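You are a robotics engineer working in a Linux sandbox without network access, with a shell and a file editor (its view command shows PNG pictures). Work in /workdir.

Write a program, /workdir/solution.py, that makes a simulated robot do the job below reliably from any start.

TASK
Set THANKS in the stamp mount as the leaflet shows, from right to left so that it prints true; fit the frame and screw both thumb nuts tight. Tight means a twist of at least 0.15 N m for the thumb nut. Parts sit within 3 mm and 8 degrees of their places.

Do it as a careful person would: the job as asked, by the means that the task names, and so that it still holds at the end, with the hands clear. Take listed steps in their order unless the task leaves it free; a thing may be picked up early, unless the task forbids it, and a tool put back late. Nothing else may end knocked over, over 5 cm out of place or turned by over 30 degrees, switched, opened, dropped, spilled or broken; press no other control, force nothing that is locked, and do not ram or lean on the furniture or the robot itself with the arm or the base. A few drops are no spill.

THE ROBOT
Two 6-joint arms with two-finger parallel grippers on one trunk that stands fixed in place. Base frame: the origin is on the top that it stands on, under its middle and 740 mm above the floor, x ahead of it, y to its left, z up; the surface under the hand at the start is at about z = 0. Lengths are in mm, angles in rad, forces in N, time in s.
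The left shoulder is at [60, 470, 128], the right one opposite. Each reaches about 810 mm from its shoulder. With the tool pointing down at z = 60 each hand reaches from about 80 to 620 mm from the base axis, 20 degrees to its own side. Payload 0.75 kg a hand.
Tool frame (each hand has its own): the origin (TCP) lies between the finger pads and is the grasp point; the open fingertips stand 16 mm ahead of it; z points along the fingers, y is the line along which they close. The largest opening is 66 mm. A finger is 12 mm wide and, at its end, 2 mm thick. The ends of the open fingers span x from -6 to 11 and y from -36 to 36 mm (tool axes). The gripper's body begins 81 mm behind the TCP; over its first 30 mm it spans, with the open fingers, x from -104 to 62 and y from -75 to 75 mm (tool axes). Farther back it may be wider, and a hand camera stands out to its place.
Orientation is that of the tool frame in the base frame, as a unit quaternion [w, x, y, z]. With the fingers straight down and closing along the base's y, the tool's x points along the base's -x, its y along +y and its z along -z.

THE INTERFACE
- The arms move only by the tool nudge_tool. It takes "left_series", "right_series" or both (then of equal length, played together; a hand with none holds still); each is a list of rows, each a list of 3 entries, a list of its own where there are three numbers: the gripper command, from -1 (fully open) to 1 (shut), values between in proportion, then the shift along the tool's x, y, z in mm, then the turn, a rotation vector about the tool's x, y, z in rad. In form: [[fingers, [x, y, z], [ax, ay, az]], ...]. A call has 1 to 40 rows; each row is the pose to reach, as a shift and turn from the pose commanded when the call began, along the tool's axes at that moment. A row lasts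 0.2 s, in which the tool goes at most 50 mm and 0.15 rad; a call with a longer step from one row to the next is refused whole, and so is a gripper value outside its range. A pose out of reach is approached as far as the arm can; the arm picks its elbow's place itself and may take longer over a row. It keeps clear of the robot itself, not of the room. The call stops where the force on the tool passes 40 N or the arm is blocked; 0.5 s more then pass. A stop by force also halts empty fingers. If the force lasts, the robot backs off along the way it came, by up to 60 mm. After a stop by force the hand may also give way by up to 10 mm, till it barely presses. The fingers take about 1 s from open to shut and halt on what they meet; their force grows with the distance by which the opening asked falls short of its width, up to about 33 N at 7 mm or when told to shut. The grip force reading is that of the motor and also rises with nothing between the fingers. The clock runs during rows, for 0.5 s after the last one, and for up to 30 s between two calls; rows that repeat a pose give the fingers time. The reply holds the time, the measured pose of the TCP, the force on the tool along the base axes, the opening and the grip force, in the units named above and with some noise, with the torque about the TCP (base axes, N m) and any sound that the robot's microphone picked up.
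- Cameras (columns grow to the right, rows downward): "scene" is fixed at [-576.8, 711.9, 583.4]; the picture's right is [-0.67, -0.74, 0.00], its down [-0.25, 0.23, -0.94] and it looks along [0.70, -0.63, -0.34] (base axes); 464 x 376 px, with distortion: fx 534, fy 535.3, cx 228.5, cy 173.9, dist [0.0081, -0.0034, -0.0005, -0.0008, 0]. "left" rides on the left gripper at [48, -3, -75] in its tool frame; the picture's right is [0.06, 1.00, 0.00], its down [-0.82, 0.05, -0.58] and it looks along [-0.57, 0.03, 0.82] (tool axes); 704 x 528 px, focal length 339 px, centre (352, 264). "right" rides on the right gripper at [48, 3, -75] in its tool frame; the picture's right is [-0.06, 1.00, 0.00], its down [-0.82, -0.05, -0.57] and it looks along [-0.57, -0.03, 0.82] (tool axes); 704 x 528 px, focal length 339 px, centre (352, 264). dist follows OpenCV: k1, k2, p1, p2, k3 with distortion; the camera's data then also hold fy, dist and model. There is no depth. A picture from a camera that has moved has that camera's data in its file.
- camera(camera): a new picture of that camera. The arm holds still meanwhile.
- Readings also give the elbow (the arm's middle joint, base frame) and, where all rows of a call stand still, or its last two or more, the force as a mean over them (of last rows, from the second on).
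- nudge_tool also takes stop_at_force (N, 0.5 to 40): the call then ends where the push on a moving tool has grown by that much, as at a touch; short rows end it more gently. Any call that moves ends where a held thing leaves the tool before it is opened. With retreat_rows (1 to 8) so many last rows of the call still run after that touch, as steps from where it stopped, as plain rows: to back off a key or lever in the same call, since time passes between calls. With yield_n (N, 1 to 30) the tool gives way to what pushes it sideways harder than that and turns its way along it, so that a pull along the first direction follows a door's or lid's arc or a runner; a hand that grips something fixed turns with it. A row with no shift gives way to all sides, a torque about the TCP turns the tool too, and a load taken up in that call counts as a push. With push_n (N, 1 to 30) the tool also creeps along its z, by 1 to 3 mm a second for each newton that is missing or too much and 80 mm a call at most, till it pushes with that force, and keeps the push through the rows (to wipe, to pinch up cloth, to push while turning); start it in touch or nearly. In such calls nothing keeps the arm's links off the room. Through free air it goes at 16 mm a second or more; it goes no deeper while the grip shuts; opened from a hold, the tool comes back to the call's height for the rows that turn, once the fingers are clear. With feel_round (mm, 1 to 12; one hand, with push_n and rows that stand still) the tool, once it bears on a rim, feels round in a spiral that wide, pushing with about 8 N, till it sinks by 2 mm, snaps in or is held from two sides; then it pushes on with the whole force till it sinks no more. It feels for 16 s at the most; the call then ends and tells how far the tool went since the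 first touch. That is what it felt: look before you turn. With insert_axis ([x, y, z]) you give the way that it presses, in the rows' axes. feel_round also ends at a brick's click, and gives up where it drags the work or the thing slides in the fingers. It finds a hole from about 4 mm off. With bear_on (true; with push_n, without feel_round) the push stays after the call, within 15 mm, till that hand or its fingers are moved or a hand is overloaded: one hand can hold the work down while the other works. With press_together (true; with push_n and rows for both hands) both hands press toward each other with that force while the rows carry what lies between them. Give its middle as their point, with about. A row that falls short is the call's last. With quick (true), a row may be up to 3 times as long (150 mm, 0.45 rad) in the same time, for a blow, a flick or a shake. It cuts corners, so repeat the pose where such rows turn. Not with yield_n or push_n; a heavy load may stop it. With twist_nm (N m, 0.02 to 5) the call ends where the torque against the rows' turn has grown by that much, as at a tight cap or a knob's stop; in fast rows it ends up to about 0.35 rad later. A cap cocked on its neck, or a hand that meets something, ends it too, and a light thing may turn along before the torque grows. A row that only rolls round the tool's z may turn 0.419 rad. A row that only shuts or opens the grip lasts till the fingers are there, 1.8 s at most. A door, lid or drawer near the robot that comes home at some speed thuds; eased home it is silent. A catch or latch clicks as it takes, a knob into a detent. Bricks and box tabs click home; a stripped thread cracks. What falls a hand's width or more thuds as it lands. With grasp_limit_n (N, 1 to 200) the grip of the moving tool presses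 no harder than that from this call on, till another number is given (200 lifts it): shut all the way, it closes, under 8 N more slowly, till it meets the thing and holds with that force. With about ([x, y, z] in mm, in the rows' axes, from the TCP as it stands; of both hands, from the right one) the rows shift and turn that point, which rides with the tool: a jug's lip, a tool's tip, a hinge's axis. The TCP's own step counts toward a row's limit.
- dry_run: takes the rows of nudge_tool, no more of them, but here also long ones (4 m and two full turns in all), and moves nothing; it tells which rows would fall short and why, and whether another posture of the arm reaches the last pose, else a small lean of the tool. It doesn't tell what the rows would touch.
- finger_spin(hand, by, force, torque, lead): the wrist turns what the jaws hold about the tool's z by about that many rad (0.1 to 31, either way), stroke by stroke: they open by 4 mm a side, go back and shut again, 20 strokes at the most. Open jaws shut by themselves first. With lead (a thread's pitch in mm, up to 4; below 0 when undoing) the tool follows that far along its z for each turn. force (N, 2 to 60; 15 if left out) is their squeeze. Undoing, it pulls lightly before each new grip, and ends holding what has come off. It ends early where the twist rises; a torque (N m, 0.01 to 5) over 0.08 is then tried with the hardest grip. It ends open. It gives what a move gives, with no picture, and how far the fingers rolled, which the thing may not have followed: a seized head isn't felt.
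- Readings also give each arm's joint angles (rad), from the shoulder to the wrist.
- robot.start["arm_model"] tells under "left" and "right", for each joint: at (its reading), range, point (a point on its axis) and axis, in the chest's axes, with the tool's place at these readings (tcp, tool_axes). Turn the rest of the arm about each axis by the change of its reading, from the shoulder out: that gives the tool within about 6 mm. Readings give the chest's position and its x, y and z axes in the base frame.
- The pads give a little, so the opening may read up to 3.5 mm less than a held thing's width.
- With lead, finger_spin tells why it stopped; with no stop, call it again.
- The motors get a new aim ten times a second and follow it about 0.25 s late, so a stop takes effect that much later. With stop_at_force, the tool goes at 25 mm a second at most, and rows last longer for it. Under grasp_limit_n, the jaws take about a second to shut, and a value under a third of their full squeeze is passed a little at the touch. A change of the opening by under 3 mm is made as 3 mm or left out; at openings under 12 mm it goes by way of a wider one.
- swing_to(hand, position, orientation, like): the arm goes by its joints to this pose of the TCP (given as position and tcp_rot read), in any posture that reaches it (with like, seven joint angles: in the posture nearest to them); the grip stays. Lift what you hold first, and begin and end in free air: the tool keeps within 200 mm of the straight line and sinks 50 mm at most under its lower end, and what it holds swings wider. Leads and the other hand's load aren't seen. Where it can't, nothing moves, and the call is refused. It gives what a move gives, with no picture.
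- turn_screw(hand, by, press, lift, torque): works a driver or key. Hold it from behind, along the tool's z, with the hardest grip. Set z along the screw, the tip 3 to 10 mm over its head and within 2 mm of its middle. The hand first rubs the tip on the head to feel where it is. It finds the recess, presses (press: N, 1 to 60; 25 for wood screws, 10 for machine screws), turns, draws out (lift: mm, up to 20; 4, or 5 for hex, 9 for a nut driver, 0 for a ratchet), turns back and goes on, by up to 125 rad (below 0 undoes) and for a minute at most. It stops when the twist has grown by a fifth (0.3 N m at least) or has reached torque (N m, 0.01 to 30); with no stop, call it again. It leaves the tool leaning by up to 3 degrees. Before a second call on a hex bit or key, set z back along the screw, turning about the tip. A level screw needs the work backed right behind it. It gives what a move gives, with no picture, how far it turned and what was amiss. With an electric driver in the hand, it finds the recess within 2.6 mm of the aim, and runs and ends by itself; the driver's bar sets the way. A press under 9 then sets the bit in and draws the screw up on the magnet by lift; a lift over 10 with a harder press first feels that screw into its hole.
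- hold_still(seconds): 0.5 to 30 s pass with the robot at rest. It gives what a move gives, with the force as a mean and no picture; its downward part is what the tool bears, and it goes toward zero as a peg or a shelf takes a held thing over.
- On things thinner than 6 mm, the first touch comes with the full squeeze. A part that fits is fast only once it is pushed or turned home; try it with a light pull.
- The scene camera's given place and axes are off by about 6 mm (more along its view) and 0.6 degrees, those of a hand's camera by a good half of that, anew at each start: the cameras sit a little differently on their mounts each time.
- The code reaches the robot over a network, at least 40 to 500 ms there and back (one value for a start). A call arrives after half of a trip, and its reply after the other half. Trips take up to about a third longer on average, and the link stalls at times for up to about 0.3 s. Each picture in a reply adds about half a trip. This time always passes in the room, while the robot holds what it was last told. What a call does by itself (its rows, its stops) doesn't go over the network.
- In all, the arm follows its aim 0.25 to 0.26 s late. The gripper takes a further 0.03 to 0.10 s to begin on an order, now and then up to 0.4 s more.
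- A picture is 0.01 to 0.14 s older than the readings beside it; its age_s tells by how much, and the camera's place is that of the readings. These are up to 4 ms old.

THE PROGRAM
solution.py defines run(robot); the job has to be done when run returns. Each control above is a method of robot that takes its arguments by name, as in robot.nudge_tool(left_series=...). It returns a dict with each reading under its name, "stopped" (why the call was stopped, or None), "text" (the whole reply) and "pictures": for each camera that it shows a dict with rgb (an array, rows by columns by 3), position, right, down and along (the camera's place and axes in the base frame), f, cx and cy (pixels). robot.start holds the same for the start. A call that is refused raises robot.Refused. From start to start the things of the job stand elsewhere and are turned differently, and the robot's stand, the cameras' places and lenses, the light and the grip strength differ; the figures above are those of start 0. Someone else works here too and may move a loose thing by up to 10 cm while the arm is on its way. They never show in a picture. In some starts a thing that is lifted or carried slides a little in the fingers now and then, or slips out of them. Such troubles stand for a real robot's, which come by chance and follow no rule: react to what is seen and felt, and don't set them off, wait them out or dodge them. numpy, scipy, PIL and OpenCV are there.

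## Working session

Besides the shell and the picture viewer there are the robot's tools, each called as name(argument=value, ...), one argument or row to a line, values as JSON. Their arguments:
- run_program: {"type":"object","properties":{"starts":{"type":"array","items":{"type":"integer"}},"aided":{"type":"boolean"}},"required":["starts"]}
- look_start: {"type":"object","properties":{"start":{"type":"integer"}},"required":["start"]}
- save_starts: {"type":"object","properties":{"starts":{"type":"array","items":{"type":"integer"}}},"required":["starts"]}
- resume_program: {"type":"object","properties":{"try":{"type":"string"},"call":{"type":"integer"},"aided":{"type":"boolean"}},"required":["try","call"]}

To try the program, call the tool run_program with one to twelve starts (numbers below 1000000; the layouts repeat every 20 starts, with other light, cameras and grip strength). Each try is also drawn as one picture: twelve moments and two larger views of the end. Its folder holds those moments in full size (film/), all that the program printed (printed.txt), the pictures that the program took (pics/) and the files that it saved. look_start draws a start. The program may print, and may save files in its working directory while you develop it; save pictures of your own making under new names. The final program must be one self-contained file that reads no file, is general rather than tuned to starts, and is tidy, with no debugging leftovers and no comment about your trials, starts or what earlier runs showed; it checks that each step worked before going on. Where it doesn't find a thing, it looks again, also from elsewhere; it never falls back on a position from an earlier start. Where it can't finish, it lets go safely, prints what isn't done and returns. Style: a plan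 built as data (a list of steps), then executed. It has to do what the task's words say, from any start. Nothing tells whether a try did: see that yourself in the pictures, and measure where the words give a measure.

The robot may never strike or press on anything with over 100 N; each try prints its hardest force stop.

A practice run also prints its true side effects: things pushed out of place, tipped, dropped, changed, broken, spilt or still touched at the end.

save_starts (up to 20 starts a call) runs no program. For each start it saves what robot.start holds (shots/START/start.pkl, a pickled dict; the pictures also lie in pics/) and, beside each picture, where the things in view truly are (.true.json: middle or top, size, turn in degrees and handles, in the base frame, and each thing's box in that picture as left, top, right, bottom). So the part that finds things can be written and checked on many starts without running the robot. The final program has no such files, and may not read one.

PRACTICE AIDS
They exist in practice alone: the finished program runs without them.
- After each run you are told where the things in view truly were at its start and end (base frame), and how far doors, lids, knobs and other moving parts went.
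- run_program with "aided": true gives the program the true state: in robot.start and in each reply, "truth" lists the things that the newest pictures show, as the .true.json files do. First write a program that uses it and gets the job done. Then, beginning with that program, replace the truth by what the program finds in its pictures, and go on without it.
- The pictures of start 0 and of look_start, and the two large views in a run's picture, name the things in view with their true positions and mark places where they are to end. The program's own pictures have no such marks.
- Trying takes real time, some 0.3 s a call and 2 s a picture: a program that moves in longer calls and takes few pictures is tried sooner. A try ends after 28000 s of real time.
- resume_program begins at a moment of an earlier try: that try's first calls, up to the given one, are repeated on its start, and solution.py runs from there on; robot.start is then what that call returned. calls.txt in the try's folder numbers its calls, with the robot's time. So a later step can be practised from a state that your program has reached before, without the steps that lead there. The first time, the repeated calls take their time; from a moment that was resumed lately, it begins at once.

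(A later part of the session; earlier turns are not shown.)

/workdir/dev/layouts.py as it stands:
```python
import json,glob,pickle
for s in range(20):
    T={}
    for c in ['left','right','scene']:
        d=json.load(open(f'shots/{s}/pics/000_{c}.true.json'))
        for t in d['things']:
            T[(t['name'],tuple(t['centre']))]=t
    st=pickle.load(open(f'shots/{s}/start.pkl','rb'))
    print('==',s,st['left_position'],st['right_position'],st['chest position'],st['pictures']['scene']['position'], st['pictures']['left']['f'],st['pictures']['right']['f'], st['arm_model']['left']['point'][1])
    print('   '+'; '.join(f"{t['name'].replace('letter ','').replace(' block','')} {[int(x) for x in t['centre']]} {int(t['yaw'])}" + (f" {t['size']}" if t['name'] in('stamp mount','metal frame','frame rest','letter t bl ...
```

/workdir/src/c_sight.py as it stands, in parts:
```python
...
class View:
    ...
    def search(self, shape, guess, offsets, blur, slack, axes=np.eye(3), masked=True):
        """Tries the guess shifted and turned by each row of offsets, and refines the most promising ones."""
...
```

run_program(
  starts=[2,3,4,5,6,7,8,9,10,11,13,14],
  aided=true,
)

```text
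start 2: the program ran to its end; ended at 377 s after 239 calls; force stops 0; side effects: none; picture: runs/018_start2/film.png
truly, at the start (base frame, mm): letter t block middle [405.0, 144.0, 14.0], turned 99.0 degrees; letter h block middle [502.0, -311.0, 14.0], turned 65.0 degrees; letter a block middle [164.0, 9.0, 14.0], turned 142.0 degrees; letter n block middle [368.0, -383.0, 14.0], turned -108.0 degrees; letter k block middle [392.0, 64.0, 14.0], turned 54.0 degrees; letter s block middle [397.0, 203.0, 14.0], turned 45.0 degrees; metal frame middle [241.0, -117.0, 14.0], turned -90.0 degrees; thumb nut middle [155.0, 70.0, 6.0], turned 95.0 degrees; thumb nut middle [427.0, -10.0, 6.0], turned 83.0 degrees; stamp mount middle [335.0, -70.0, 20.0], turned -90.0 degrees; letter u block middle [435.0, -96.0, 14.0], turned -87.0 degrees; letter o block middle [439.0, 60.0, 14.0], turned -94.0 degrees; frame rest middle [241.0, -117.0, 6.0], turned -90.0 degrees; leaflet middle [584.0, 17.0, 133.0], turned -91.0 degrees; wooden rod middle [238.0, 436.0, 20.0], turned 90.0 degrees; rod rest middle [238.0, 433.0, 11.0], turned -90.0 degrees
truly, at the end (base frame, mm): letter t block middle [335.0, -119.0, 32.0], turned -90.0 degrees; letter h block middle [336.0, -100.0, 32.0], turned -90.0 degrees; letter a block middle [336.0, -81.0, 32.0], turned -90.0 degrees; letter n block middle [335.0, -62.0, 32.0], turned 90.0 degrees; letter k block middle [335.0, -42.0, 32.0], turned -90.0 degrees; letter s block middle [335.0, -23.0, 32.0], turned -91.0 degrees; metal frame middle [336.0, -71.0, 28.0], turned 90.0 degrees; thumb nut middle [155.0, 70.0, 6.0], turned 95.0 degrees; thumb nut middle [427.0, -10.0, 6.0], turned 83.0 degrees; stamp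 mount middle [335.0, -71.0, 20.0], turned -90.0 degrees; letter u block middle [435.0, -96.0, 14.0], turned -87.0 degrees; frame rest middle [241.0, -117.0, 6.0], turned -90.0 degrees; letter o block middle [439.0, 60.0, 14.0], turned -94.0 degrees; wooden rod middle [238.0, 436.0, 20.0], turned 90.0 degrees; leaflet middle [584.0, 17.0, 133.0], turned -91.0 degrees; rod rest middle [238.0, 433.0, 11.0], turned -90.0 degrees
~~~~~~~~^^^^^^
  File "solution.py", line 1128, in inspect_load
    raise Trouble(f"{load.name} is not in the fingers as it should be")
<run_path>.Trouble: frame is not in the fingers as it should be

start 3: the program ran to its end; ended at 1018 s after 518 calls; force stops 0; side effects: none; picture: runs/018_start3/film.png
truly, at the start (base frame, mm): letter t block middle [249.0, 147.0, 14.0], turned 49.0 degrees; letter h block middle [286.0, -309.0, 14.0], turned 45.0 degrees; letter a block middle [443.0, -146.0, 14.0], turned -134.0 degrees; letter n block middle [387.0, -350.0, 14.0], turned 82.0 degrees; letter k block middle [394.0, 3.0, 14.0], turned 159.0 degrees; letter s block middle [237.0, -225.0, 14.0], turned -171.0 degrees; metal frame middle [237.0, -70.0, 14.0], turned -90.0 degrees; thumb nut middle [159.0, 9.0, 6.0], turned 86.0 degrees; thumb nut middle [337.0, -263.0, 6.0], turned 27.0 degrees; letter o block middle [439.0, 60.0, 14.0], turned -94.0 degrees; stamp mount middle [335.0, -70.0, 20.0], turned -90.0 degrees; letter u block middle [435.0, -96.0, 14.0], turned -87.0 degrees; frame rest middle [237.0, -70.0, 6.0], turned -90.0 degrees; leaflet middle [602.0, -64.0, 133.0], turned -96.0 degrees
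truly, at the end (base frame, mm): letter t block middle [336.0, -117.0, 32.0], turned -90.0 degrees; letter h block middle [336.0, -99.0, 32.0], turned 90.0 degrees; letter a block middle [336.0, -80.0, 32.0], turned -90.0 degrees; letter n block middle [336.0, -61.0, 32.0], turned -90.0 degrees; letter k block middle [336.0, -42.0, 32.0], turned -90.0 degrees; letter s block middle [336.0, -22.0, 32.0], turned -90.0 degrees; metal frame middle [336.0, -69.0, 28.0], turned 90.0 degrees; thumb nut middle [336.0, -161.0, 35.0], turned 154.0 degrees; thumb nut middle [336.0, 23.0, 35.0], turned 102.0 degrees; stamp mount middle [336.0, -69.0, 20.0], turned -90.0 degrees; letter u block middle [435.0, -96.0, 14.0], turned -87.0 degrees; frame rest middle [237.0, -70.0, 6.0], turned -90.0 degrees; letter o block middle [439.0, 60.0, 14.0], turned -94.0 degrees; leaflet middle [602.0, -64.0, 133.0], turned -96.0 degrees

start 4: the program ran to its end; ended at 1090 s after 476 calls; force stops 0; side effects: none; picture: runs/018_start4/film.png
truly, at the start (base frame, mm): letter t block middle [152.0, -215.0, 14.0], turned 7.0 degrees; letter h block middle [439.0, -149.0, 14.0], turned -151.0 degrees; letter a block middle [419.0, -210.0, 14.0], turned -41.0 degrees; letter n block middle [468.0, -50.0, 14.0], turned -169.0 degrees; letter k block middle [259.0, -196.0, 14.0], turned -130.0 degrees; letter s block middle [466.0, 10.0, 14.0], turned -140.0 degrees; metal frame middle [248.0, 37.0, 14.0], turned -97.0 degrees; thumb nut middle [279.0, 246.0, 6.0], turned 130.0 degrees; thumb nut middle [472.0, -258.0, 6.0], turned 174.0 degrees; red ribbon spool middle [442.0, 488.0, 42.0], turned 0.0 degrees; yellow ribbon spool middle [442.0, 436.0, 42.0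], turned 0.0 degrees; blue ribbon spool middle [442.0, 540.0, 42.0], turned 0.0 degrees; green ribbon spool middle [442.0, 592.0, 42.0], turned 0.0 degrees; dispenser cradle middle [335.0, 540.0, 29.0], turned -90.0 degrees; spool rest middle [442.0, 540.0, 18.0], turned -90.0 degrees; orange ribbon spool middle [442.0, 644.0, 42.0], turned 0.0 degrees
truly, at the end (base frame, mm): letter t block middle [334.0, -118.0, 32.0], turned -90.0 degrees; letter h block middle [334.0, -99.0, 32.0], turned -90.0 degrees; letter a block middle [334.0, -80.0, 32.0], turned -90.0 degrees; letter n block middle [334.0, -60.0, 32.0], turned 90.0 degrees; letter k block middle [334.0, -42.0, 32.0], turned -90.0 degrees; letter s block middle [334.0, -21.0, 32.0], turned -90.0 degrees; metal frame middle [334.0, -69.0, 28.0], turned 90.0 degrees; thumb nut middle [334.0, -161.0, 35.0], turned -152.0 degrees; thumb nut middle [335.0, 23.0, 35.0], turned 71.0 degrees; stamp mount middle [334.0, -69.0, 20.0], turned -90.0 degrees; letter u block middle [435.0, -96.0, 14.0], turned -87.0 degrees; frame rest middle [248.0, 37.0, 6.0], turned -97.0 degrees; wooden rod middle [238.0, 436.0, 20.0], turned 90.0 degrees; letter o block middle [439.0, 60.0, 14.0], turned -94.0 degrees; rod rest middle [238.0, 433.0, 11.0], turned -90.0 degrees; leaflet middle [614.0, -79.0, 133.0], turned -89.0 degrees

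start 5: the program ran to its end; ended at 954 s after 420 calls; force stops 0; side effects: none; picture: runs/018_start5/film.png
truly, at the start (base frame, mm): letter t block middle [386.0, -220.0, 14.0], turned 168.0 degrees; letter h block middle [114.0, -263.0, 14.0], turned 47.0 degrees; letter a block middle [323.0, 102.0, 14.0], turned -115.0 degrees; letter n block middle [380.0, -390.0, 14.0], turned -131.0 degrees; letter k block middle [362.0, 173.0, 14.0], turned -25.0 degrees; letter s block middle [181.0, -356.0, 14.0], turned 85.0 degrees; metal frame middle [191.0, -96.0, 14.0], turned -92.0 degrees; thumb nut middle [126.0, -79.0, 6.0], turned 127.0 degrees; thumb nut middle [266.0, -311.0, 6.0], turned 53.0 degrees; letter u block middle [385.0, -146.0, 14.0], turned -87.0 degrees; letter o block middle [389.0, 10.0, 14.0], turned -94.0 degrees; leaflet middle [535.0, -140.0, 133.0], turned -89.0 degrees; stamp mount middle [285.0, -120.0, 20.0], turned -90.0 degrees; frame rest middle [191.0, -96.0, 6.0], turned -92.0 degrees; wooden rod middle [188.0, 386.0, 20.0], turned 90.0 degrees; yellow ribbon spool middle [392.0, 386.0, 42.0], turned 0.0 degrees
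truly, at the end (base frame, mm): letter t block middle [285.0, -169.0, 32.0], turned -91.0 degrees; letter h block middle [285.0, -150.0, 32.0], turned -90.0 degrees; letter a block middle [285.0, -131.0, 32.0], turned -90.0 degrees; letter n block middle [285.0, -112.0, 32.0], turned 90.0 degrees; letter k block middle [285.0, -93.0, 32.0], turned -91.0 degrees; letter s block middle [286.0, -74.0, 32.0], turned -90.0 degrees; metal frame middle [286.0, -120.0, 28.0], turned 90.0 degrees; thumb nut middle [284.0, -212.0, 35.0], turned -159.0 degrees; thumb nut middle [286.0, -28.0, 35.0], turned 128.0 degrees; stamp mount middle [285.0, -120.0, 20.0], turned -91.0 degrees; letter u block middle [385.0, -146.0, 14.0], turned -87.0 degrees; frame rest middle [191.0, -96.0, 6.0], turned -92.0 degrees; wooden rod middle [188.0, 386.0, 20.0], turned 90.0 degrees; leaflet middle [535.0, -140.0, 133.0], turned -89.0 degrees; letter o block middle [389.0, 10.0, 14.0], turned -94.0 degrees; rod rest middle [188.0, 383.0, 11.0], turned -90.0 degrees

start 6: the program ran to its end; ended at 953 s after 399 calls; force stops 0; side effects: none; picture: runs/018_start6/film.png
truly, at the start (base frame, mm): letter t block middle [477.0, -35.0, 14.0], turned -10.0 degrees; letter h block middle [439.0, -192.0, 14.0], turned -152.0 degrees; letter a block middle [182.0, 115.0, 14.0], turned 112.0 degrees; letter n block middle [264.0, -263.0, 14.0], turned 112.0 degrees; letter k block middle [159.0, 61.0, 14.0], turned -57.0 degrees; letter s block middle [385.0, -244.0, 14.0], turned 102.0 degrees; metal frame middle [231.0, -37.0, 14.0], turned -89.0 degrees; thumb nut middle [175.0, -153.0, 6.0], turned -123.0 degrees; thumb nut middle [153.0, -213.0, 6.0], turned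 -69.0 degrees; letter o block middle [439.0, 60.0, 14.0], turned -94.0 degrees; stamp mount middle [335.0, -70.0, 20.0], turned -90.0 degrees; frame rest middle [231.0, -37.0, 6.0], turned -89.0 degrees; letter u block middle [435.0, -96.0, 14.0], turned -87.0 degrees; leaflet middle [613.0, -81.0, 133.0], turned -90.0 degrees; wooden rod middle [238.0, 436.0, 20.0], turned 90.0 degrees; yellow ribbon spool middle [442.0, 436.0, 42.0], turned 0.0 degrees
truly, at the end (base frame, mm): letter t block middle [336.0, -117.0, 32.0], turned -90.0 degrees; letter h block middle [336.0, -99.0, 32.0], turned -90.0 degrees; letter a block middle [336.0, -80.0, 32.0], turned -90.0 degrees; letter n block middle [336.0, -61.0, 32.0], turned -90.0 degrees; letter k block middle [336.0, -42.0, 32.0], turned -90.0 degrees; letter s block middle [336.0, -23.0, 32.0], turned -90.0 degrees; metal frame middle [336.0, -70.0, 28.0], turned 90.0 degrees; thumb nut middle [336.0, 23.0, 35.0], turned -47.0 degrees; thumb nut middle [336.0, -161.0, 35.0], turned 2.0 degrees; stamp mount middle [336.0, -69.0, 20.0], turned -90.0 degrees; letter u block middle [435.0, -96.0, 14.0], turned -87.0 degrees; frame rest middle [231.0, -37.0, 6.0], turned -89.0 degrees; wooden rod middle [238.0, 436.0, 20.0], turned 90.0 degrees; letter o block middle [439.0, 60.0, 14.0], turned -94.0 degrees; rod rest middle [238.0, 433.0, 11.0], turned -90.0 degrees; leaflet middle [613.0, -81.0, 133.0], turned -90.0 degrees

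start 7: the program ran to its end; ended at 663 s after 380 calls; force stops 0; side effects: none; picture: runs/018_start7/film.png
truly, at the start (base frame, mm): letter t block middle [421.0, 111.0, 14.0], turned -15.0 degrees; letter h block middle [404.0, -290.0, 14.0], turned -138.0 degrees; letter a block middle [283.0, 106.0, 14.0], turned 169.0 degrees; letter n block middle [541.0, -308.0, 14.0], turned -50.0 degrees; letter k block middle [385.0, -66.0, 14.0], turned -2.0 degrees; letter s block middle [405.0, -13.0, 14.0], turned 7.0 degrees; metal frame middle [200.0, -55.0, 14.0], turned -112.0 degrees; thumb nut middle [466.0, -10.0, 6.0], turned 138.0 degrees; thumb nut middle [326.0, -269.0, 6.0], turned 19.0 degrees; letter o block middle [439.0, 60.0, 14.0], turned -94.0 degrees; stamp mount middle [335.0, -70.0, 20.0], turned -90.0 degrees; letter u block middle [435.0, -96.0, 14.0], turned -87.0 degrees; frame rest middle [200.0, -55.0, 6.0], turned -112.0 degrees; leaflet middle [620.0, -46.0, 133.0], turned -92.0 degrees; wooden rod middle [238.0, 436.0, 20.0], turned 90.0 degrees; yellow ribbon spool middle [442.0, 436.0, 42.0], turned 0.0 degrees
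truly, at the end (base frame, mm): letter t block middle [336.0, -111.0, 35.0], turned -90.0 degrees; letter h block middle [336.0, -92.0, 36.0], turned -90.0 degrees; letter a block middle [336.0, -73.0, 37.0], turned -90.0 degrees; letter n block middle [336.0, -54.0, 38.0], turned 90.0 degrees; letter k block middle [336.0, -35.0, 39.0], turned -90.0 degrees; letter s block middle [336.0, -16.0, 40.0], turned -90.0 degrees; metal frame middle [336.0, -63.0, 33.0], turned -91.0 degrees; thumb nut middle [466.0, -10.0, 6.0], turned 138.0 degrees; thumb nut middle [336.0, 28.0, 45.0], turned 73.0 degrees; stamp mount middle [336.0, -63.0, 25.0], turned -90.0 degrees; letter o block middle [439.0, 60.0, 14.0], turned -94.0 degrees; letter u block middle [435.0, -96.0, 14.0], turned -87.0 degrees; frame rest middle [200.0, -55.0, 6.0], turned -112.0 degrees; wooden rod middle [238.0, 436.0, 20.0], turned 90.0 degrees; rod rest middle [238.0, 433.0, 11.0], turned -90.0 degrees; yellow ribbon spool middle [442.0, 436.0, 42.0], turned 0.0 degrees
itted
    mount = self.see_mount(view)
  File "solution.py", line 1147, in see_mount
    raise Trouble("the mount does not show where it was")
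<run_path>.Trouble: the mount does not show where it was

start 8: the program ran to its end; ended at 905 s after 422 calls; force stops 0; side effects: none; picture: runs/018_start8/film.png
truly, at the start (base frame, mm): letter t block middle [97.0, -237.0, 14.0], turned 42.0 degrees; letter h block middle [477.0, -344.0, 14.0], turned 96.0 degrees; letter a block middle [253.0, 62.0, 14.0], turned 20.0 degrees; letter n block middle [151.0, -349.0, 14.0], turned 124.0 degrees; letter k block middle [366.0, -76.0, 14.0], turned 159.0 degrees; letter s block middle [282.0, -325.0, 14.0], turned -29.0 degrees; metal frame middle [176.0, -133.0, 14.0], turned -92.0 degrees; thumb nut middle [75.0, -76.0, 6.0], turned 138.0 degrees; thumb nut middle [398.0, -346.0, 6.0], turned 121.0 degrees; blue ribbon spool middle [392.0, 490.0, 42.0], turned 0.0 degrees; red ribbon spool middle [392.0, 438.0, 42.0], turned 0.0 degrees; green ribbon spool middle [392.0, 542.0, 42.0], turned 0.0 degrees; yellow ribbon spool middle [392.0, 386.0, 42.0], turned 0.0 degrees; leaflet middle [569.0, 490.0, 133.0], turned -90.0 degrees; orange ribbon spool middle [392.0, 594.0, 42.0], turned 0.0 degrees; spool rest middle [392.0, 490.0, 18.0], turned -90.0 degrees
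truly, at the end (base frame, mm): letter t block middle [285.0, -168.0, 32.0], turned -90.0 degrees; letter h block middle [286.0, -149.0, 32.0], turned 90.0 degrees; letter a block middle [286.0, -130.0, 32.0], turned -90.0 degrees; letter n block middle [286.0, -111.0, 32.0], turned -90.0 degrees; letter k block middle [286.0, -92.0, 32.0], turned -90.0 degrees; letter s block middle [286.0, -72.0, 32.0], turned -90.0 degrees; metal frame middle [286.0, -120.0, 28.0], turned 90.0 degrees; thumb nut middle [285.0, -211.0, 35.0], turned 110.0 degrees; thumb nut middle [286.0, -27.0, 35.0], turned 13.0 degrees; stamp mount middle [286.0, -119.0, 20.0], turned -90.0 degrees; letter u block middle [385.0, -146.0, 14.0], turned -87.0 degrees; frame rest middle [176.0, -133.0, 6.0], turned -92.0 degrees; wooden rod middle [188.0, 386.0, 20.0], turned 90.0 degrees; yellow ribbon spool middle [392.0, 386.0, 42.0], turned 0.0 degrees; letter o block middle [389.0, 10.0, 14.0], turned -94.0 degrees; rod rest middle [188.0, 383.0, 11.0], turned -90.0 degrees

start 9: the program ran to its end; ended at 305 s after 181 calls; force stops 0; side effects: none; picture: runs/018_start9/film.png
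truly, at the start (base frame, mm): letter t block middle [459.0, -189.0, 14.0], turned 70.0 degrees; letter h block middle [272.0, -288.0, 14.0], turned 91.0 degrees; letter a block middle [404.0, 193.0, 14.0], turned -16.0 degrees; letter n block middle [367.0, -288.0, 14.0], turned 12.0 degrees; letter k block middle [382.0, 115.0, 14.0], turned 125.0 degrees; letter s block middle [410.0, -323.0, 14.0], turned -153.0 degrees; metal frame middle [236.0, -74.0, 14.0], turned -93.0 degrees; thumb nut middle [295.0, 106.0, 6.0], turned 61.0 degrees; thumb nut middle [115.0, -184.0, 6.0], turned 156.0 degrees; letter o block middle [439.0, 60.0, 14.0], turned -94.0 degrees; stamp mount middle [335.0, -70.0, 20.0], turned -90.0 degrees; letter u block middle [435.0, -96.0, 14.0], turned -87.0 degrees; frame rest middle [236.0, -74.0, 6.0], turned -93.0 degrees; leaflet middle [616.0, -32.0, 133.0], turned -94.0 degrees; yellow ribbon spool middle [442.0, 436.0, 42.0], turned 0.0 degrees; rod rest middle [238.0, 433.0, 11.0], turned -90.0 degrees
truly, at the end (base frame, mm): letter t block middle [336.0, -119.0, 32.0], turned -90.0 degrees; letter h block middle [335.0, -100.0, 32.0], turned -90.0 degrees; letter a block middle [336.0, -82.0, 32.0], turned -90.0 degrees; letter n block middle [336.0, -63.0, 32.0], turned -90.0 degrees; letter k block middle [335.0, -44.0, 32.0], turned -90.0 degrees; letter s block middle [336.0, -24.0, 32.0], turned -89.0 degrees; metal frame middle [236.0, -74.0, 14.0], turned -93.0 degrees; thumb nut middle [295.0, 106.0, 6.0], turned 61.0 degrees; thumb nut middle [115.0, -184.0, 6.0], turned 156.0 degrees; stamp mount middle [335.0, -71.0, 20.0], turned -90.0 degrees; frame rest middle [236.0, -74.0, 6.0], turned -93.0 degrees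; letter u block middle [435.0, -96.0, 14.0], turned -87.0 degrees; letter o block middle [439.0, 60.0, 14.0], turned -94.0 degrees; leaflet middle [616.0, -32.0, 133.0], turned -94.0 degrees
~~~~~~~~^^^^^^
  File "solution.py", line 1128, in inspect_load
    raise Trouble(f"{load.name} is not in the fingers as it should be")
<run_path>.Trouble: frame is not in the fingers as it should be

start 10: the program ran to its end; ended at 354 s after 197 calls; force stops 0; side effects: none; picture: runs/018_start10/film.png
truly, at the start (base frame, mm): letter t block middle [253.0, -362.0, 14.0], turned -126.0 degrees; letter h block middle [396.0, -100.0, 14.0], turned 3.0 degrees; letter a block middle [223.0, 152.0, 14.0], turned 112.0 degrees; letter n block middle [340.0, -277.0, 14.0], turned 98.0 degrees; letter k block middle [115.0, 12.0, 14.0], turned 20.0 degrees; metal frame middle [214.0, -85.0, 14.0], turned -93.0 degrees; thumb nut middle [376.0, 200.0, 6.0], turned -165.0 degrees; thumb nut middle [265.0, -259.0, 6.0], turned 41.0 degrees; red ribbon spool middle [442.0, 488.0, 42.0], turned 0.0 degrees; yellow ribbon spool middle [442.0, 436.0, 42.0], turned 0.0 degrees; blue ribbon spool middle [442.0, 540.0, 42.0], turned 0.0 degrees; green ribbon spool middle [442.0, 592.0, 42.0], turned 0.0 degrees; dispenser cradle middle [335.0, 540.0, 29.0], turned -90.0 degrees; spool rest middle [442.0, 540.0, 18.0], turned -90.0 degrees; leaflet middle [619.0, 540.0, 133.0], turned -90.0 degrees; orange ribbon spool middle [442.0, 644.0, 42.0], turned 0.0 degrees
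truly, at the end (base frame, mm): letter t block middle [334.0, -119.0, 32.0], turned -90.0 degrees; letter h block middle [335.0, -100.0, 32.0], turned -90.0 degrees; letter a block middle [334.0, -82.0, 32.0], turned -90.0 degrees; letter n block middle [334.0, -63.0, 32.0], turned -90.0 degrees; letter k block middle [334.0, -43.0, 32.0], turned -90.0 degrees; letter s block middle [615.0, 65.0, 14.0], turned 11.0 degrees; metal frame middle [214.0, -85.0, 14.0], turned -93.0 degrees; thumb nut middle [376.0, 200.0, 6.0], turned -165.0 degrees; thumb nut middle [265.0, -259.0, 6.0], turned 41.0 degrees; wooden rod middle [238.0, 436.0, 20.0], turned 90.0 degrees; rod rest middle [238.0, 433.0, 11.0], turned -90.0 degrees; yellow ribbon spool middle [442.0, 436.0, 42.0], turned 0.0 degrees; dispenser cradle middle [335.0, 540.0, 29.0], turned -90.0 degrees; frame rest middle [214.0, -85.0, 6.0], turned -93.0 degrees; stamp mount middle [334.0, -71.0, 20.0], turned -90.0 degrees; spool rest middle [442.0, 540.0, 18.0], turned -90.0 degrees
1076, in approach
    self.look_for(name)
    ~~~~~~~~~~~~~^^^^^^
  File "solution.py", line 1097, in look_for
    raise Trouble(f"{name} is not to be found")
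<run_path>.Trouble: S is not to be found

start 11: the program ran to its end; ended at 362 s after 208 calls; force stops 0; side effects: none; picture: runs/018_start11/film.png
truly, at the start (base frame, mm): letter t block middle [428.0, -280.0, 14.0], turned -159.0 degrees; letter h block middle [479.0, -259.0, 14.0], turned 71.0 degrees; letter a block middle [272.0, 106.0, 14.0], turned -71.0 degrees; letter n block middle [416.0, -39.0, 14.0], turned -26.0 degrees; letter k block middle [448.0, -152.0, 14.0], turned -10.0 degrees; letter s block middle [110.0, -117.0, 14.0], turned 25.0 degrees; metal frame middle [246.0, -75.0, 14.0], turned -92.0 degrees; thumb nut middle [471.0, 142.0, 6.0], turned 24.0 degrees; thumb nut middle [173.0, -280.0, 6.0], turned 149.0 degrees; letter o block middle [439.0, 60.0, 14.0], turned -94.0 degrees; stamp mount middle [335.0, -70.0, 20.0], turned -90.0 degrees; letter u block middle [435.0, -96.0, 14.0], turned -87.0 degrees; frame rest middle [246.0, -75.0, 6.0], turned -92.0 degrees; leaflet middle [624.0, -92.0, 133.0], turned -93.0 degrees
truly, at the end (base frame, mm): letter t block middle [334.0, -119.0, 32.0], turned -90.0 degrees; letter h block middle [334.0, -101.0, 32.0], turned -90.0 degrees; letter a block middle [334.0, -82.0, 32.0], turned -90.0 degrees; letter n block middle [334.0, -63.0, 32.0], turned 90.0 degrees; letter k block middle [334.0, -44.0, 32.0], turned -90.0 degrees; letter s block middle [335.0, -24.0, 32.0], turned -90.0 degrees; metal frame middle [248.0, -76.0, 14.0], turned -92.0 degrees; thumb nut middle [471.0, 142.0, 6.0], turned 24.0 degrees; thumb nut middle [173.0, -280.0, 6.0], turned 149.0 degrees; stamp mount middle [334.0, -71.0, 20.0], turned -90.0 degrees; frame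 rest middle [246.0, -75.0, 6.0], turned -92.0 degrees; letter u block middle [435.0, -96.0, 14.0], turned -87.0 degrees; letter o block middle [439.0, 60.0, 14.0], turned -94.0 degrees; leaflet middle [624.0, -92.0, 133.0], turned -93.0 degrees
~~~~~~~~^^^^^^
  File "solution.py", line 1128, in inspect_load
    raise Trouble(f"{load.name} is not in the fingers as it should be")
<run_path>.Trouble: frame is not in the fingers as it should be

start 13: the program ran to its end; ended at 695 s after 379 calls; force stops 0; side effects: type nut is still touched; picture: runs/018_start13/film.png
truly, at the start (base frame, mm): letter t block middle [420.0, 134.0, 14.0], turned 73.0 degrees; letter h block middle [385.0, 92.0, 14.0], turned -90.0 degrees; letter a block middle [232.0, 166.0, 14.0], turned 159.0 degrees; letter n block middle [236.0, -322.0, 14.0], turned -7.0 degrees; letter k block middle [114.0, -6.0, 14.0], turned 34.0 degrees; letter s block middle [431.0, -293.0, 14.0], turned 66.0 degrees; metal frame middle [230.0, -92.0, 14.0], turned -96.0 degrees; thumb nut middle [264.0, 84.0, 6.0], turned 71.0 degrees; thumb nut middle [360.0, -376.0, 6.0], turned 104.0 degrees; letter o block middle [439.0, 60.0, 14.0], turned -94.0 degrees; letter u block middle [435.0, -96.0, 14.0], turned -87.0 degrees; stamp mount middle [335.0, -70.0, 20.0], turned -90.0 degrees; frame rest middle [230.0, -92.0, 6.0], turned -96.0 degrees; leaflet middle [580.0, -72.0, 133.0], turned -90.0 degrees; wooden rod middle [238.0, 436.0, 20.0], turned 90.0 degrees; yellow ribbon spool middle [442.0, 436.0, 42.0], turned 0.0 degrees
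truly, at the end (base frame, mm): letter t block middle [334.0, -117.0, 32.0], turned -90.0 degrees; letter h block middle [334.0, -99.0, 32.0], turned -90.0 degrees; letter a block middle [334.0, -80.0, 32.0], turned -90.0 degrees; letter n block middle [334.0, -61.0, 32.0], turned 90.0 degrees; letter k block middle [334.0, -42.0, 32.0], turned -90.0 degrees; letter s block middle [334.0, -23.0, 32.0], turned -90.0 degrees; metal frame middle [333.0, -69.0, 28.0], turned 90.0 degrees; thumb nut middle [264.0, 84.0, 6.0], turned 71.0 degrees; thumb nut middle [334.0, 23.0, 35.0], turned -178.0 degrees; stamp mount middle [334.0, -69.0, 20.0], turned -90.0 degrees; letter o block middle [439.0, 60.0, 14.0], turned -94.0 degrees; frame rest middle [230.0, -92.0, 6.0], turned -96.0 degrees; letter u block middle [435.0, -96.0, 14.0], turned -87.0 degrees; wooden rod middle [238.0, 436.0, 20.0], turned 90.0 degrees; leaflet middle [580.0, -72.0, 133.0], turned -90.0 degrees; rod rest middle [238.0, 433.0, 11.0], turned -90.0 degrees
mount, -2.6)
    ~~~~~~~~~~~~~^^^^^^^^^^^^^^^^^^^^^^^^^
  File "solution.py", line 1294, in grip_nut
    raise Trouble(f"the grasp on {name} missed")
<run_path>.Trouble: the grasp on first nut missed

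start 14: the program ran to its end; ended at 878 s after 403 calls; force stops 0; side effects: none; picture: runs/018_start14/film.png
truly, at the start (base frame, mm): letter t block middle [294.0, 119.0, 14.0], turned 31.0 degrees; letter h block middle [199.0, -342.0, 14.0], turned -161.0 degrees; letter a block middle [442.0, -22.0, 14.0], turned -178.0 degrees; letter n block middle [159.0, -193.0, 14.0], turned 60.0 degrees; letter k block middle [336.0, -304.0, 14.0], turned -124.0 degrees; letter s block middle [392.0, -117.0, 14.0], turned -8.0 degrees; metal frame middle [228.0, -139.0, 14.0], turned -89.0 degrees; thumb nut middle [152.0, -62.0, 6.0], turned -110.0 degrees; thumb nut middle [426.0, -261.0, 6.0], turned 3.0 degrees; letter o block middle [439.0, 60.0, 14.0], turned -94.0 degrees; stamp mount middle [335.0, -70.0, 20.0], turned -90.0 degrees; letter u block middle [435.0, -96.0, 14.0], turned -87.0 degrees; frame rest middle [228.0, -139.0, 6.0], turned -89.0 degrees; leaflet middle [601.0, -120.0, 133.0], turned -87.0 degrees
truly, at the end (base frame, mm): letter t block middle [336.0, -118.0, 32.0], turned -90.0 degrees; letter h block middle [335.0, -99.0, 32.0], turned -90.0 degrees; letter a block middle [335.0, -80.0, 32.0], turned -90.0 degrees; letter n block middle [335.0, -61.0, 32.0], turned -90.0 degrees; letter k block middle [336.0, -42.0, 32.0], turned -90.0 degrees; letter s block middle [336.0, -22.0, 32.0], turned -90.0 degrees; metal frame middle [336.0, -70.0, 28.0], turned 90.0 degrees; thumb nut middle [335.0, -161.0, 35.0], turned -33.0 degrees; thumb nut middle [335.0, 23.0, 35.0], turned 16.0 degrees; stamp mount middle [335.0, -69.0, 20.0], turned -90.0 degrees; frame rest middle [228.0, -139.0, 6.0], turned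 -89.0 degrees; letter u block middle [435.0, -96.0, 14.0], turned -87.0 degrees; letter o block middle [439.0, 60.0, 14.0], turned -94.0 degrees; leaflet middle [601.0, -120.0, 133.0], turned -87.0 degrees
```

```bash
cd /workdir; for s in 2 9 11; do echo "== $s"; sed -n '/STEP 7/,$p' runs/018_start$s/notes.txt | grep -v "^  \|^Trace\|fitted" | cut -c1-200; done; echo; head -20 runs/018_start10/notes.txt | cut -c1-170;  sed -n '/STEP 6/,$p' runs/018_start10/notes.txt | grep -v "^  \|^Trace\|fitted" | cut -c1-170 | head -8; python3 dev/layouts.py 2>/dev/null | grep -i "^10\b" | cut -c1-400
```

```text
== 2
[227 p55 351s] ==== STEP 7 fit frame
[227 p55 351s] approach frame right 0.00 <241.0 -123.9 28.0 y-90.2 t-0.2,-0.3> direct
[231 p56 361s] spot frame <240.1 -120.4 12.3 y-0.3 t0.2,0.1> 211 1.00 ['241,-117,14/-90/0']
[234 p56 366s] take frame (-0.3 0.7 -0.7 | -0.1 0.1 0.1) 41.00 33.00
[238 p56 376s] REPLY nudge_tool stopped in row 4 (right hand): the held thing left the tool; the commanded pose is now the measured one ['stopped in row 4 (right hand): the held thing left the tool; t
[239 p57 376s] held frame (1.7 -5.8 3.5 | -0.3 -6.1 -0.3) 43 0.49 <331.9 -68.4 59.0 y179.4 t6.4,-0.5> ['336,-71,28/90/0'] 0.00
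[239 p57 376s] Traceback (most recent call last):
<run_path>.Trouble: frame is not in the fingers as it should be

[239 p57 376s] END cpu 33.69
== 9
[168 p38 279s] ==== STEP 7 fit frame
[168 p38 279s] approach frame right 0.00 <236.1 -75.6 28.1 y-92.7 t-0.3,-0.2> direct
[172 p39 288s] spot frame <235.0 -71.3 12.6 y-2.7 t0.4,0.0> 210 1.00 ['236,-74,14/-93/0']
[175 p39 293s] take frame (-0.7 0.8 -0.6 | -0.1 0.1 0.1) 41.00 28.80
[176 p39 295s] REPLY nudge_tool stopped in row 5 (right hand): the held thing left the tool; the commanded pose is now the measured one ['stopped in row 5 (right hand): the held thing left the tool; t
[181 p40 305s] held frame (-0.0 6.0 -2.6 | 0.1 0.9 -0.3) 43 0.48 <334.9 -72.9 53.0 y-180.0 t-0.8,-0.1> ['236,-74,14/-93/0'] 0.00
[181 p40 305s] Traceback (most recent call last):
<run_path>.Trouble: frame is not in the fingers as it should be

[181 p40 305s] END cpu 29.66
== 11
[196 p51 339s] ==== STEP 7 fit frame
[196 p51 339s] approach frame right 0.03 <253.6 -75.1 27.0 y-91.4 t-0.1,-0.2> direct
[199 p52 344s] spot frame <252.7 -71.8 11.0 y-1.5 t0.2,-0.0> 211 1.00 ['246,-75,14/-92/0']
[202 p52 350s] take frame (0.1 0.5 -1.1 | -0.0 -0.2 -0.1) 41.00 26.60
[203 p52 352s] REPLY nudge_tool stopped in row 6 (right hand): the held thing left the tool; the commanded pose is now the measured one ['stopped in row 6 (right hand): the held thing left the tool; t
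[208 p53 362s] held frame (-1.4 -2.4 -3.4 | -4.7 1.6 -0.9) 52 0.55 <343.4 -63.8 55.0 y179.4 t-1.8,-4.7> ['248,-76,14/-92/0'] 0.00
[208 p53 362s] Traceback (most recent call last):
<run_path>.Trouble: frame is not in the fingers as it should be

[208 p53 362s] END cpu 32.36

[0 p0 0s] ==== STEP 0 survey
[32 p13 49s] mount <341.7 -68.2 0.0 y0.4 t0.0,0.0> [] 6 13
[32 p13 49s] left [-25.   2.  -3.  35.   7. -61.] (0.5 0.4 0.1 | -0.6 -0.0 0.2) [np.float64(1.0), np.float64(1.0), np.float64(0.9), np.float64(1.6), np.float64(0.9), np.f
[32 p13 49s] right [ -6.   4.  -2.  26. -42. -42.] (-2.0 -0.3 1.3 | -0.1 -0.2 -0.0) [np.float64(0.9), np.float64(0.6), np.float64(0.7), np.float64(1.8), np.float64(0.9), 
[32 p13 49s] N <347.9 -274.9 0.0 y100.0 t0.0,0.0> 0.09 5 ['340,-277,14/98/0']
[32 p13 49s] T <261.1 -361.1 0.0 y-125.0 t0.0,0.0> 0.10 2 ['253,-362,14/-126/0']
[32 p13 49s] A <228.0 153.0 0.0 y115.0 t0.0,0.0> 0.09 7 ['223,152,14/112/0']
[32 p13 49s] H <403.0 -97.5 0.0 y5.0 t0.0,0.0> 0.09 7 ['396,-100,14/3/0']
[32 p13 49s] U <441.5 -93.7 0.0 y-85.0 t0.0,0.0> 0.07 5 []
[32 p13 49s] first nut <380.7 201.7 -0.0 y-0.0 t-0.1,0.1> 0.24 5 ['376,200,6/-165/0', '265,-259,6/41/0']
[32 p13 49s] O <444.8 62.2 0.0 y80.0 t0.0,0.0> 0.08 4 []
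[32 p13 49s] second nut <273.1 -257.2 -0.0 y-0.0 t0.0,-0.1> 0.23 4 ['376,200,6/-165/0', '265,-259,6/41/0']
[32 p13 49s] K <121.3 12.3 0.0 y20.0 t0.0,0.0> 0.08 2 ['115,12,14/20/0']
[32 p13 49s] frame <221.8 -83.7 12.3 y-2.5 t0.4,0.3> ['214,-85,14/-93/0']
[32 p13 49s] ==== STEP 1 fit T
[32 p13 49s] approach T right 0.00 <259.1 -363.9 28.0 y-125.0 t0.0,0.0> direct
[35 p14 66s] spot T <259.3 -360.5 -0.4 y-125.6 t0.7,-0.2> 153 0.96 0.99 ['253,-362,14/-126/0']
[38 p14 72s] take T (0.2 0.2 -0.8 | -0.2 0.3 -0.1) 21.00 26.00
[42 p15 78s] held T (-1.1 0.3 0.1 | 0.1 0.7 -0.1) 98 0.92 <341.6 -111.7 53.7 y-89.7 t-0.2,-1.0> ['336,-113,69/-90/1'] 21.00
[42 p15 78s] mount (-2.1 0.6 -0.0 | 0.0 0.0 0.0) 102 0.92
[145 p33 269s] ==== STEP 6 fit S
[175 p46 318s] U <442.0 -93.8 0.0 y-85.0 t0.0,0.0> 0.08 5 []
[175 p46 318s] first nut <380.7 201.8 -0.0 y0.0 t-0.1,0.0> 0.25 5 ['376,200,6/-165/0', '265,-259,6/41/0']
[175 p46 318s] O <444.5 62.2 0.0 y90.0 t0.0,0.0> 0.08 5 []
[175 p46 318s] second nut <272.4 -257.4 -0.0 y-0.0 t0.0,-0.1> 0.20 4 ['376,200,6/-165/0', '265,-259,6/41/0']
[175 p46 318s] frame <221.5 -84.0 12.5 y-2.5 t0.3,0.3> ['214,-85,14/-93/0']
[197 p55 354s] U <439.7 -94.8 0.0 y-90.0 t0.0,0.0> 0.09 4 []
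[197 p55 354s] O <442.5 63.9 0.0 y80.0 t0.0,0.0> 0.06 3 []
```

```bash
cd /workdir; for s in 2 3 4 5 6 7 8 9 10 11 13 14; do echo "== $s $(grep -h 'take ' runs/018_start$s/notes.txt | awk '{print $NF}' | sort | head -1)"; grep -h "take frame\|spot frame\|held frame" runs/018_start$s/notes.txt | head -4 | cut -c1-100 | sed 's/^\[[^]]*\]//' | tr '\n' ';' | sed 's/frame //g' | cut -c1-330; echo; python3 - <<EOF
import re
for l in open('runs/018_start$s/notes.txt'):
    m=re.search(r'held ([A-Z]|first nut|second nut|frame) \((.*?) \| (.*?)\)',l)
    if m:
        d=list(map(float,m[2].split())); r=list(map(float,m[3].split()))
        if max(map(abs,d))>1.7 or max(map(abs,r))>2: print('    ',l.strip()[:150])
EOF
done
```

```text
== 2 32.40
 spot <240.1 -120.4 12.3 y-0.3 t0.2,0.1> 211 1.00 ['241,-117,14/-90/0']; take (-0.3 0.7 -0.7 | -0.1 0.1 0.1) 41.00 33.00; held (1.7 -5.8 3.5 | -0.3 -6.1 -0.3) 43 0.49 <331.9 -68.4 59.0 y179.4 t6.4,-0.5;

     [171 p45 265s] held N (-0.1 -1.1 -2.2 | -0.2 -0.5 -0.1) 120 0.98 <334.2 -61.5 51.1 y-90.8 t0.3,0.6> ['334,-57,65/90/1'] 20.80
     [194 p49 305s] held K (1.3 -0.2 -4.2 | -0.5 0.5 -0.1) 128 0.93 <333.6 -44.2 50.6 y-90.9 t0.7,-0.5> ['334,-42,66/-90/1'] 20.80
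     [239 p57 376s] held frame (1.7 -5.8 3.5 | -0.3 -6.1 -0.3) 43 0.49 <331.9 -68.4 59.0 y179.4 t6.4,-0.5> ['336,-71,28/90/0'] 0.00
== 3 29.30
 spot <236.8 -73.8 11.7 y-0.4 t0.1,-0.1> 215 1.00 ['237,-70,14/-90/0']; take (0.1 1.1 -0.3 | -0.1 0.0 -0.1) 40.90 30.60; held (1.2 0.6 0.8 | -0.0 2.3 -0.0) 179 0.90 <335.3 -75.4 57.4 y179.7 t-2.2,0.2>; held (-0.0 0.2 0.1 | -0.0 0.4 -0.0) 181 0.91 <334.8 -74.7 48.5 y179.6 t-0.3,0.1;

     [191 p41 318s] held frame (1.2 0.6 0.8 | -0.0 2.3 -0.0) 179 0.90 <335.3 -75.4 57.4 y179.7 t-2.2,0.2> ['336,-71,60/90/0'] 40.90
     [202 p43 332s] held frame (-0.1 -0.0 -0.1 | -0.0 -2.8 0.0) 157 0.79 <335.3 -74.9 27.3 y179.7 t2.8,0.0> ['336,-71,30/90/3'] 40.90
== 4 31.50
 spot <245.3 38.3 12.3 y-7.7 t0.3,-0.3> 203 1.00 ['248,37,14/-97/0']; take (0.4 0.2 0.5 | -0.1 0.0 -0.1) 41.00 31.50; held (0.3 0.6 0.5 | -0.1 0.9 0.0) 165 0.88 <330.8 -70.0 57.1 y179.8 t-1.0,-0.3>; held (0.0 0.1 -0.0 | -0.1 1.8 -0.0) 169 0.90 <329.9 -70.4 46.5 y179.7 t-1.9,0.2;

     [109 p27 211s] held N (1.6 0.7 2.9 | 0.1 -0.4 0.1) 116 0.96 <331.3 -58.8 56.1 y-90.2 t-0.0,0.4> ['335,-59,71/90/0'] 20.80
     [150 p35 282s] held S (-1.4 -0.5 2.2 | 0.0 0.3 -0.1) 93 0.88 <330.5 -17.7 54.7 y-90.3 t0.0,-0.1> ['334,-18,69/-90/0'] 20.80
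     [201 p45 372s] held frame (-0.1 -0.0 -0.2 | 0.0 -2.8 0.0) 145 0.77 <331.4 -69.4 27.8 y179.9 t2.6,-0.1> ['335,-70,30/90/2'] 41.00
     [385 p55 809s] held second nut (0.5 -0.2 2.1 | -0.0 0.1 0.0) 58 0.83 <331.4 -160.6 68.8 y90.0 t-0.1,-0.2> ['335,-161,74/-139/0', '336,23,35/71/0'] 24.
== 5 21.40
 spot <192.9 -96.6 12.1 y-1.6 t0.0,-0.1> 210 1.00 ['191,-96,14/-92/0']; take (0.2 0.1 0.1 | -0.0 0.2 0.1) 41.30 21.40; held (0.1 -0.3 0.2 | -0.0 1.6 -0.0) 152 0.78 <288.5 -119.8 57.9 y-179.4 t-1.6,-; held (-0.0 0.1 0.1 | 0.0 -1.0 -0.0) 165 0.85 <288.1 -121.6 48.0 y-179.2 t0.8,0.;

     [106 p25 188s] held A (-0.6 -0.2 2.2 | 0.3 -0.1 -0.4) 104 0.95 <289.8 -126.9 54.8 y-89.9 t-0.6,0.2> ['287,-127,69/-90/1'] 21.00
== 6 27.10
 spot <230.7 -37.0 11.4 y1.0 t0.2,-0.1> 210 1.00 ['231,-37,14/-89/0']; take (-0.4 0.6 -0.0 | -0.2 0.1 0.2) 40.90 28.00; held (0.6 -0.2 0.3 | -0.1 1.0 -0.3) 157 0.81 <333.5 -69.5 57.6 y179.7 t-1.2,-0.; held (-0.0 0.1 0.1 | -0.0 -0.2 -0.0) 160 0.82 <333.3 -69.0 45.2 y-179.4 t0.3,0.;

     [67 p19 132s] held H (-1.0 -0.5 2.4 | 0.2 0.5 -0.1) 121 0.98 <334.3 -94.1 55.5 y-90.1 t-0.3,-0.9> ['335,-95,70/-90/1'] 21.00
     [90 p23 178s] held A (-0.6 1.8 1.3 | -0.1 0.3 -0.3) 96 0.94 <336.9 -74.9 54.7 y-90.3 t0.2,-0.8> ['337,-75,70/-90/0'] 21.00
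== 7 28.50
 spot <201.7 -57.4 11.6 y-21.7 t-0.1,0.1> 210 1.00 ['200,-55,14/-112/0']; take (1.0 -0.6 0.8 | 0.0 -0.0 -0.1) 41.10 28.80; held (0.5 0.1 0.3 | 0.0 -2.4 0.0) 183 0.92 <337.8 -71.8 57.4 y-0.0 t-2.5,0.1> [; held (0.0 -0.0 0.1 | -0.0 -0.1 -0.0) 182 0.91 <337.6 -72.8 49.2 y-0.1 t-0.6,0.2;

     [59 p18 96s] held T (0.0 0.0 -2.7 | 0.1 0.1 0.3) 102 0.96 <336.2 -118.3 26.1 y-89.8 t0.2,-0.2> ['335,-116,41/-90/0'] 20.80
     [169 p38 274s] held S (-0.1 -1.3 2.5 | -0.1 0.2 -0.1) 100 0.94 <336.0 -23.2 55.8 y-89.8 t0.4,-0.2> ['334,-21,70/-90/0'] 20.80
     [191 p42 307s] held frame (0.5 0.1 0.3 | 0.0 -2.4 0.0) 183 0.92 <337.8 -71.8 57.4 y-0.0 t-2.5,0.1> ['336,-70,59/-90/0'] 41.10
     [200 p44 319s] held frame (-0.7 -7.2 4.7 | 0.2 -1.3 0.0) 145 0.78 <336.9 -80.6 32.9 y-0.0 t-1.6,0.1> ['336,-71,30/-90/3'] 40.90
     [202 p45 321s] held frame (0.7 7.1 -4.8 | -1.0 2.8 0.1) 182 0.91 <337.8 -70.1 39.5 y0.1 t2.8,2.1> ['337,-68,41/-90/5'] 41.10
     [220 p49 349s] held first nut (-0.3 -0.1 -1.9 | 0.0 0.2 -0.0) 71 0.97 <337.6 20.2 62.5 y90.1 t-0.2,0.3> ['466,-10,6/138/0', '336,22,68/107/0'] 24.40
== 8 31.30
 spot <177.4 -131.2 13.5 y-2.1 t0.4,0.0> 207 1.00 ['176,-133,14/-92/0']; take (0.9 -0.3 -0.7 | -0.2 -0.0 -0.3) 40.90 32.10; held (-0.4 -1.4 -0.2 | 0.1 0.6 0.1) 175 0.88 <288.4 -121.3 56.2 y180.0 t-0.7,0.; held (-0.0 0.0 0.0 | 0.0 -0.2 0.0) 183 0.92 <286.4 -121.3 47.9 y-179.9 t0.1,0.2;

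     [326 p54 646s] held second nut (0.6 -2.6 -3.9 | 0.2 0.1 -0.0) 42 0.56 <290.4 -206.5 43.7 y149.5 t-0.3,0.7> ['286,-209,55/-74/7', '285,-28,35/13/0'] 24
== 9 28.30
 spot <235.0 -71.3 12.6 y-2.7 t0.4,0.0> 210 1.00 ['236,-74,14/-93/0']; take (-0.7 0.8 -0.6 | -0.1 0.1 0.1) 41.00 28.80; held (-0.0 6.0 -2.6 | 0.1 0.9 -0.3) 43 0.48 <334.9 -72.9 53.0 y-180.0 t-0.8,-0.;

     [181 p40 305s] held frame (-0.0 6.0 -2.6 | 0.1 0.9 -0.3) 43 0.48 <334.9 -72.9 53.0 y-180.0 t-0.8,-0.1> ['236,-74,14/-93/0'] 0.00
== 10 25.80

     [111 p27 208s] held N (-0.1 -0.7 -2.4 | -0.4 -0.0 -0.1) 106 0.84 <339.8 -55.5 51.4 y-89.7 t0.4,-0.3> ['335,-57,66/-90/1'] 21.00
== 11 26.60
 spot <252.7 -71.8 11.0 y-1.5 t0.2,-0.0> 211 1.00 ['246,-75,14/-92/0']; take (0.1 0.5 -1.1 | -0.0 -0.2 -0.1) 41.00 26.60; held (-1.4 -2.4 -3.4 | -4.7 1.6 -0.9) 52 0.55 <343.4 -63.8 55.0 y179.4 t-1.8,-4;

     [76 p29 124s] held T (0.3 0.1 -2.6 | 0.1 -0.2 -0.2) 107 0.96 <342.0 -112.1 51.4 y-89.9 t-0.2,0.5> ['335,-116,67/-90/0'] 21.10
     [99 p33 166s] held H (-0.1 -0.0 -4.7 | 0.0 0.6 -0.7) 127 0.98 <342.4 -92.6 49.0 y-90.4 t-0.1,-0.6> ['335,-96,65/-91/1'] 21.10
     [121 p37 203s] held A (-0.0 -0.5 -1.8 | -0.2 2.7 -0.3) 96 0.87 <343.2 -70.9 50.9 y-89.8 t0.1,-2.8> ['337,-75,66/-90/2'] 21.10
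     [144 p41 249s] held N (0.2 -0.5 -3.4 | -0.5 1.4 -0.1) 109 0.90 <342.0 -54.6 50.6 y-89.6 t0.5,-1.5> ['336,-59,66/90/1'] 21.10
     [208 p53 362s] held frame (-1.4 -2.4 -3.4 | -4.7 1.6 -0.9) 52 0.55 <343.4 -63.8 55.0 y179.4 t-1.8,-4.7> ['248,-76,14/-92/0'] 0.00
== 13 21.60
 spot <227.0 -92.9 11.3 y-6.6 t0.0,-0.0> 211 1.00 ['230,-92,14/-96/0']; take (0.1 0.4 -0.8 | 0.0 0.3 0.2) 41.20 21.80; held (0.5 0.5 0.6 | 0.1 -0.1 -0.1) 158 0.81 <330.9 -71.1 58.5 y-179.9 t0.2,0.1>; held (-0.0 0.1 0.1 | 0.0 -0.4 -0.0) 176 0.90 <332.0 -72.8 49.3 y179.9 t0.7,0.2>;

     [80 p21 131s] held H (-2.2 -0.8 0.6 | -0.2 0.1 0.2) 100 0.87 <191.2 54.8 33.1 y0.3 t0.1,0.5> ['193,56,48/0/0'] 21.10
     [233 p48 371s] held frame (0.1 -0.2 -0.2 | -0.0 2.3 -0.0) 144 0.73 <331.2 -72.0 25.8 y179.7 t-2.3,0.3> ['335,-71,28/90/0'] 41.20
== 14 27.70
 spot <225.6 -144.3 11.8 y0.1 t0.1,-0.0> 207 1.00 ['228,-139,14/-89/0']; take (0.0 0.2 -0.1 | -0.0 0.3 0.0) 41.00 28.10; held (0.2 0.5 0.4 | 0.2 0.1 -0.0) 159 0.83 <332.9 -78.5 55.5 y179.0 t0.0,0.1> [; held (-0.0 -0.0 -0.0 | -0.0 -0.1 -0.0) 165 0.86 <333.5 -78.7 45.9 y179.3 t0.1,0;

     [127 p29 220s] held N (0.7 -0.4 -2.9 | 0.2 -0.1 0.0) 118 0.95 <334.0 -66.7 49.2 y-91.0 t-0.2,0.1> ['336,-60,64/-90/0'] 21.00
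```

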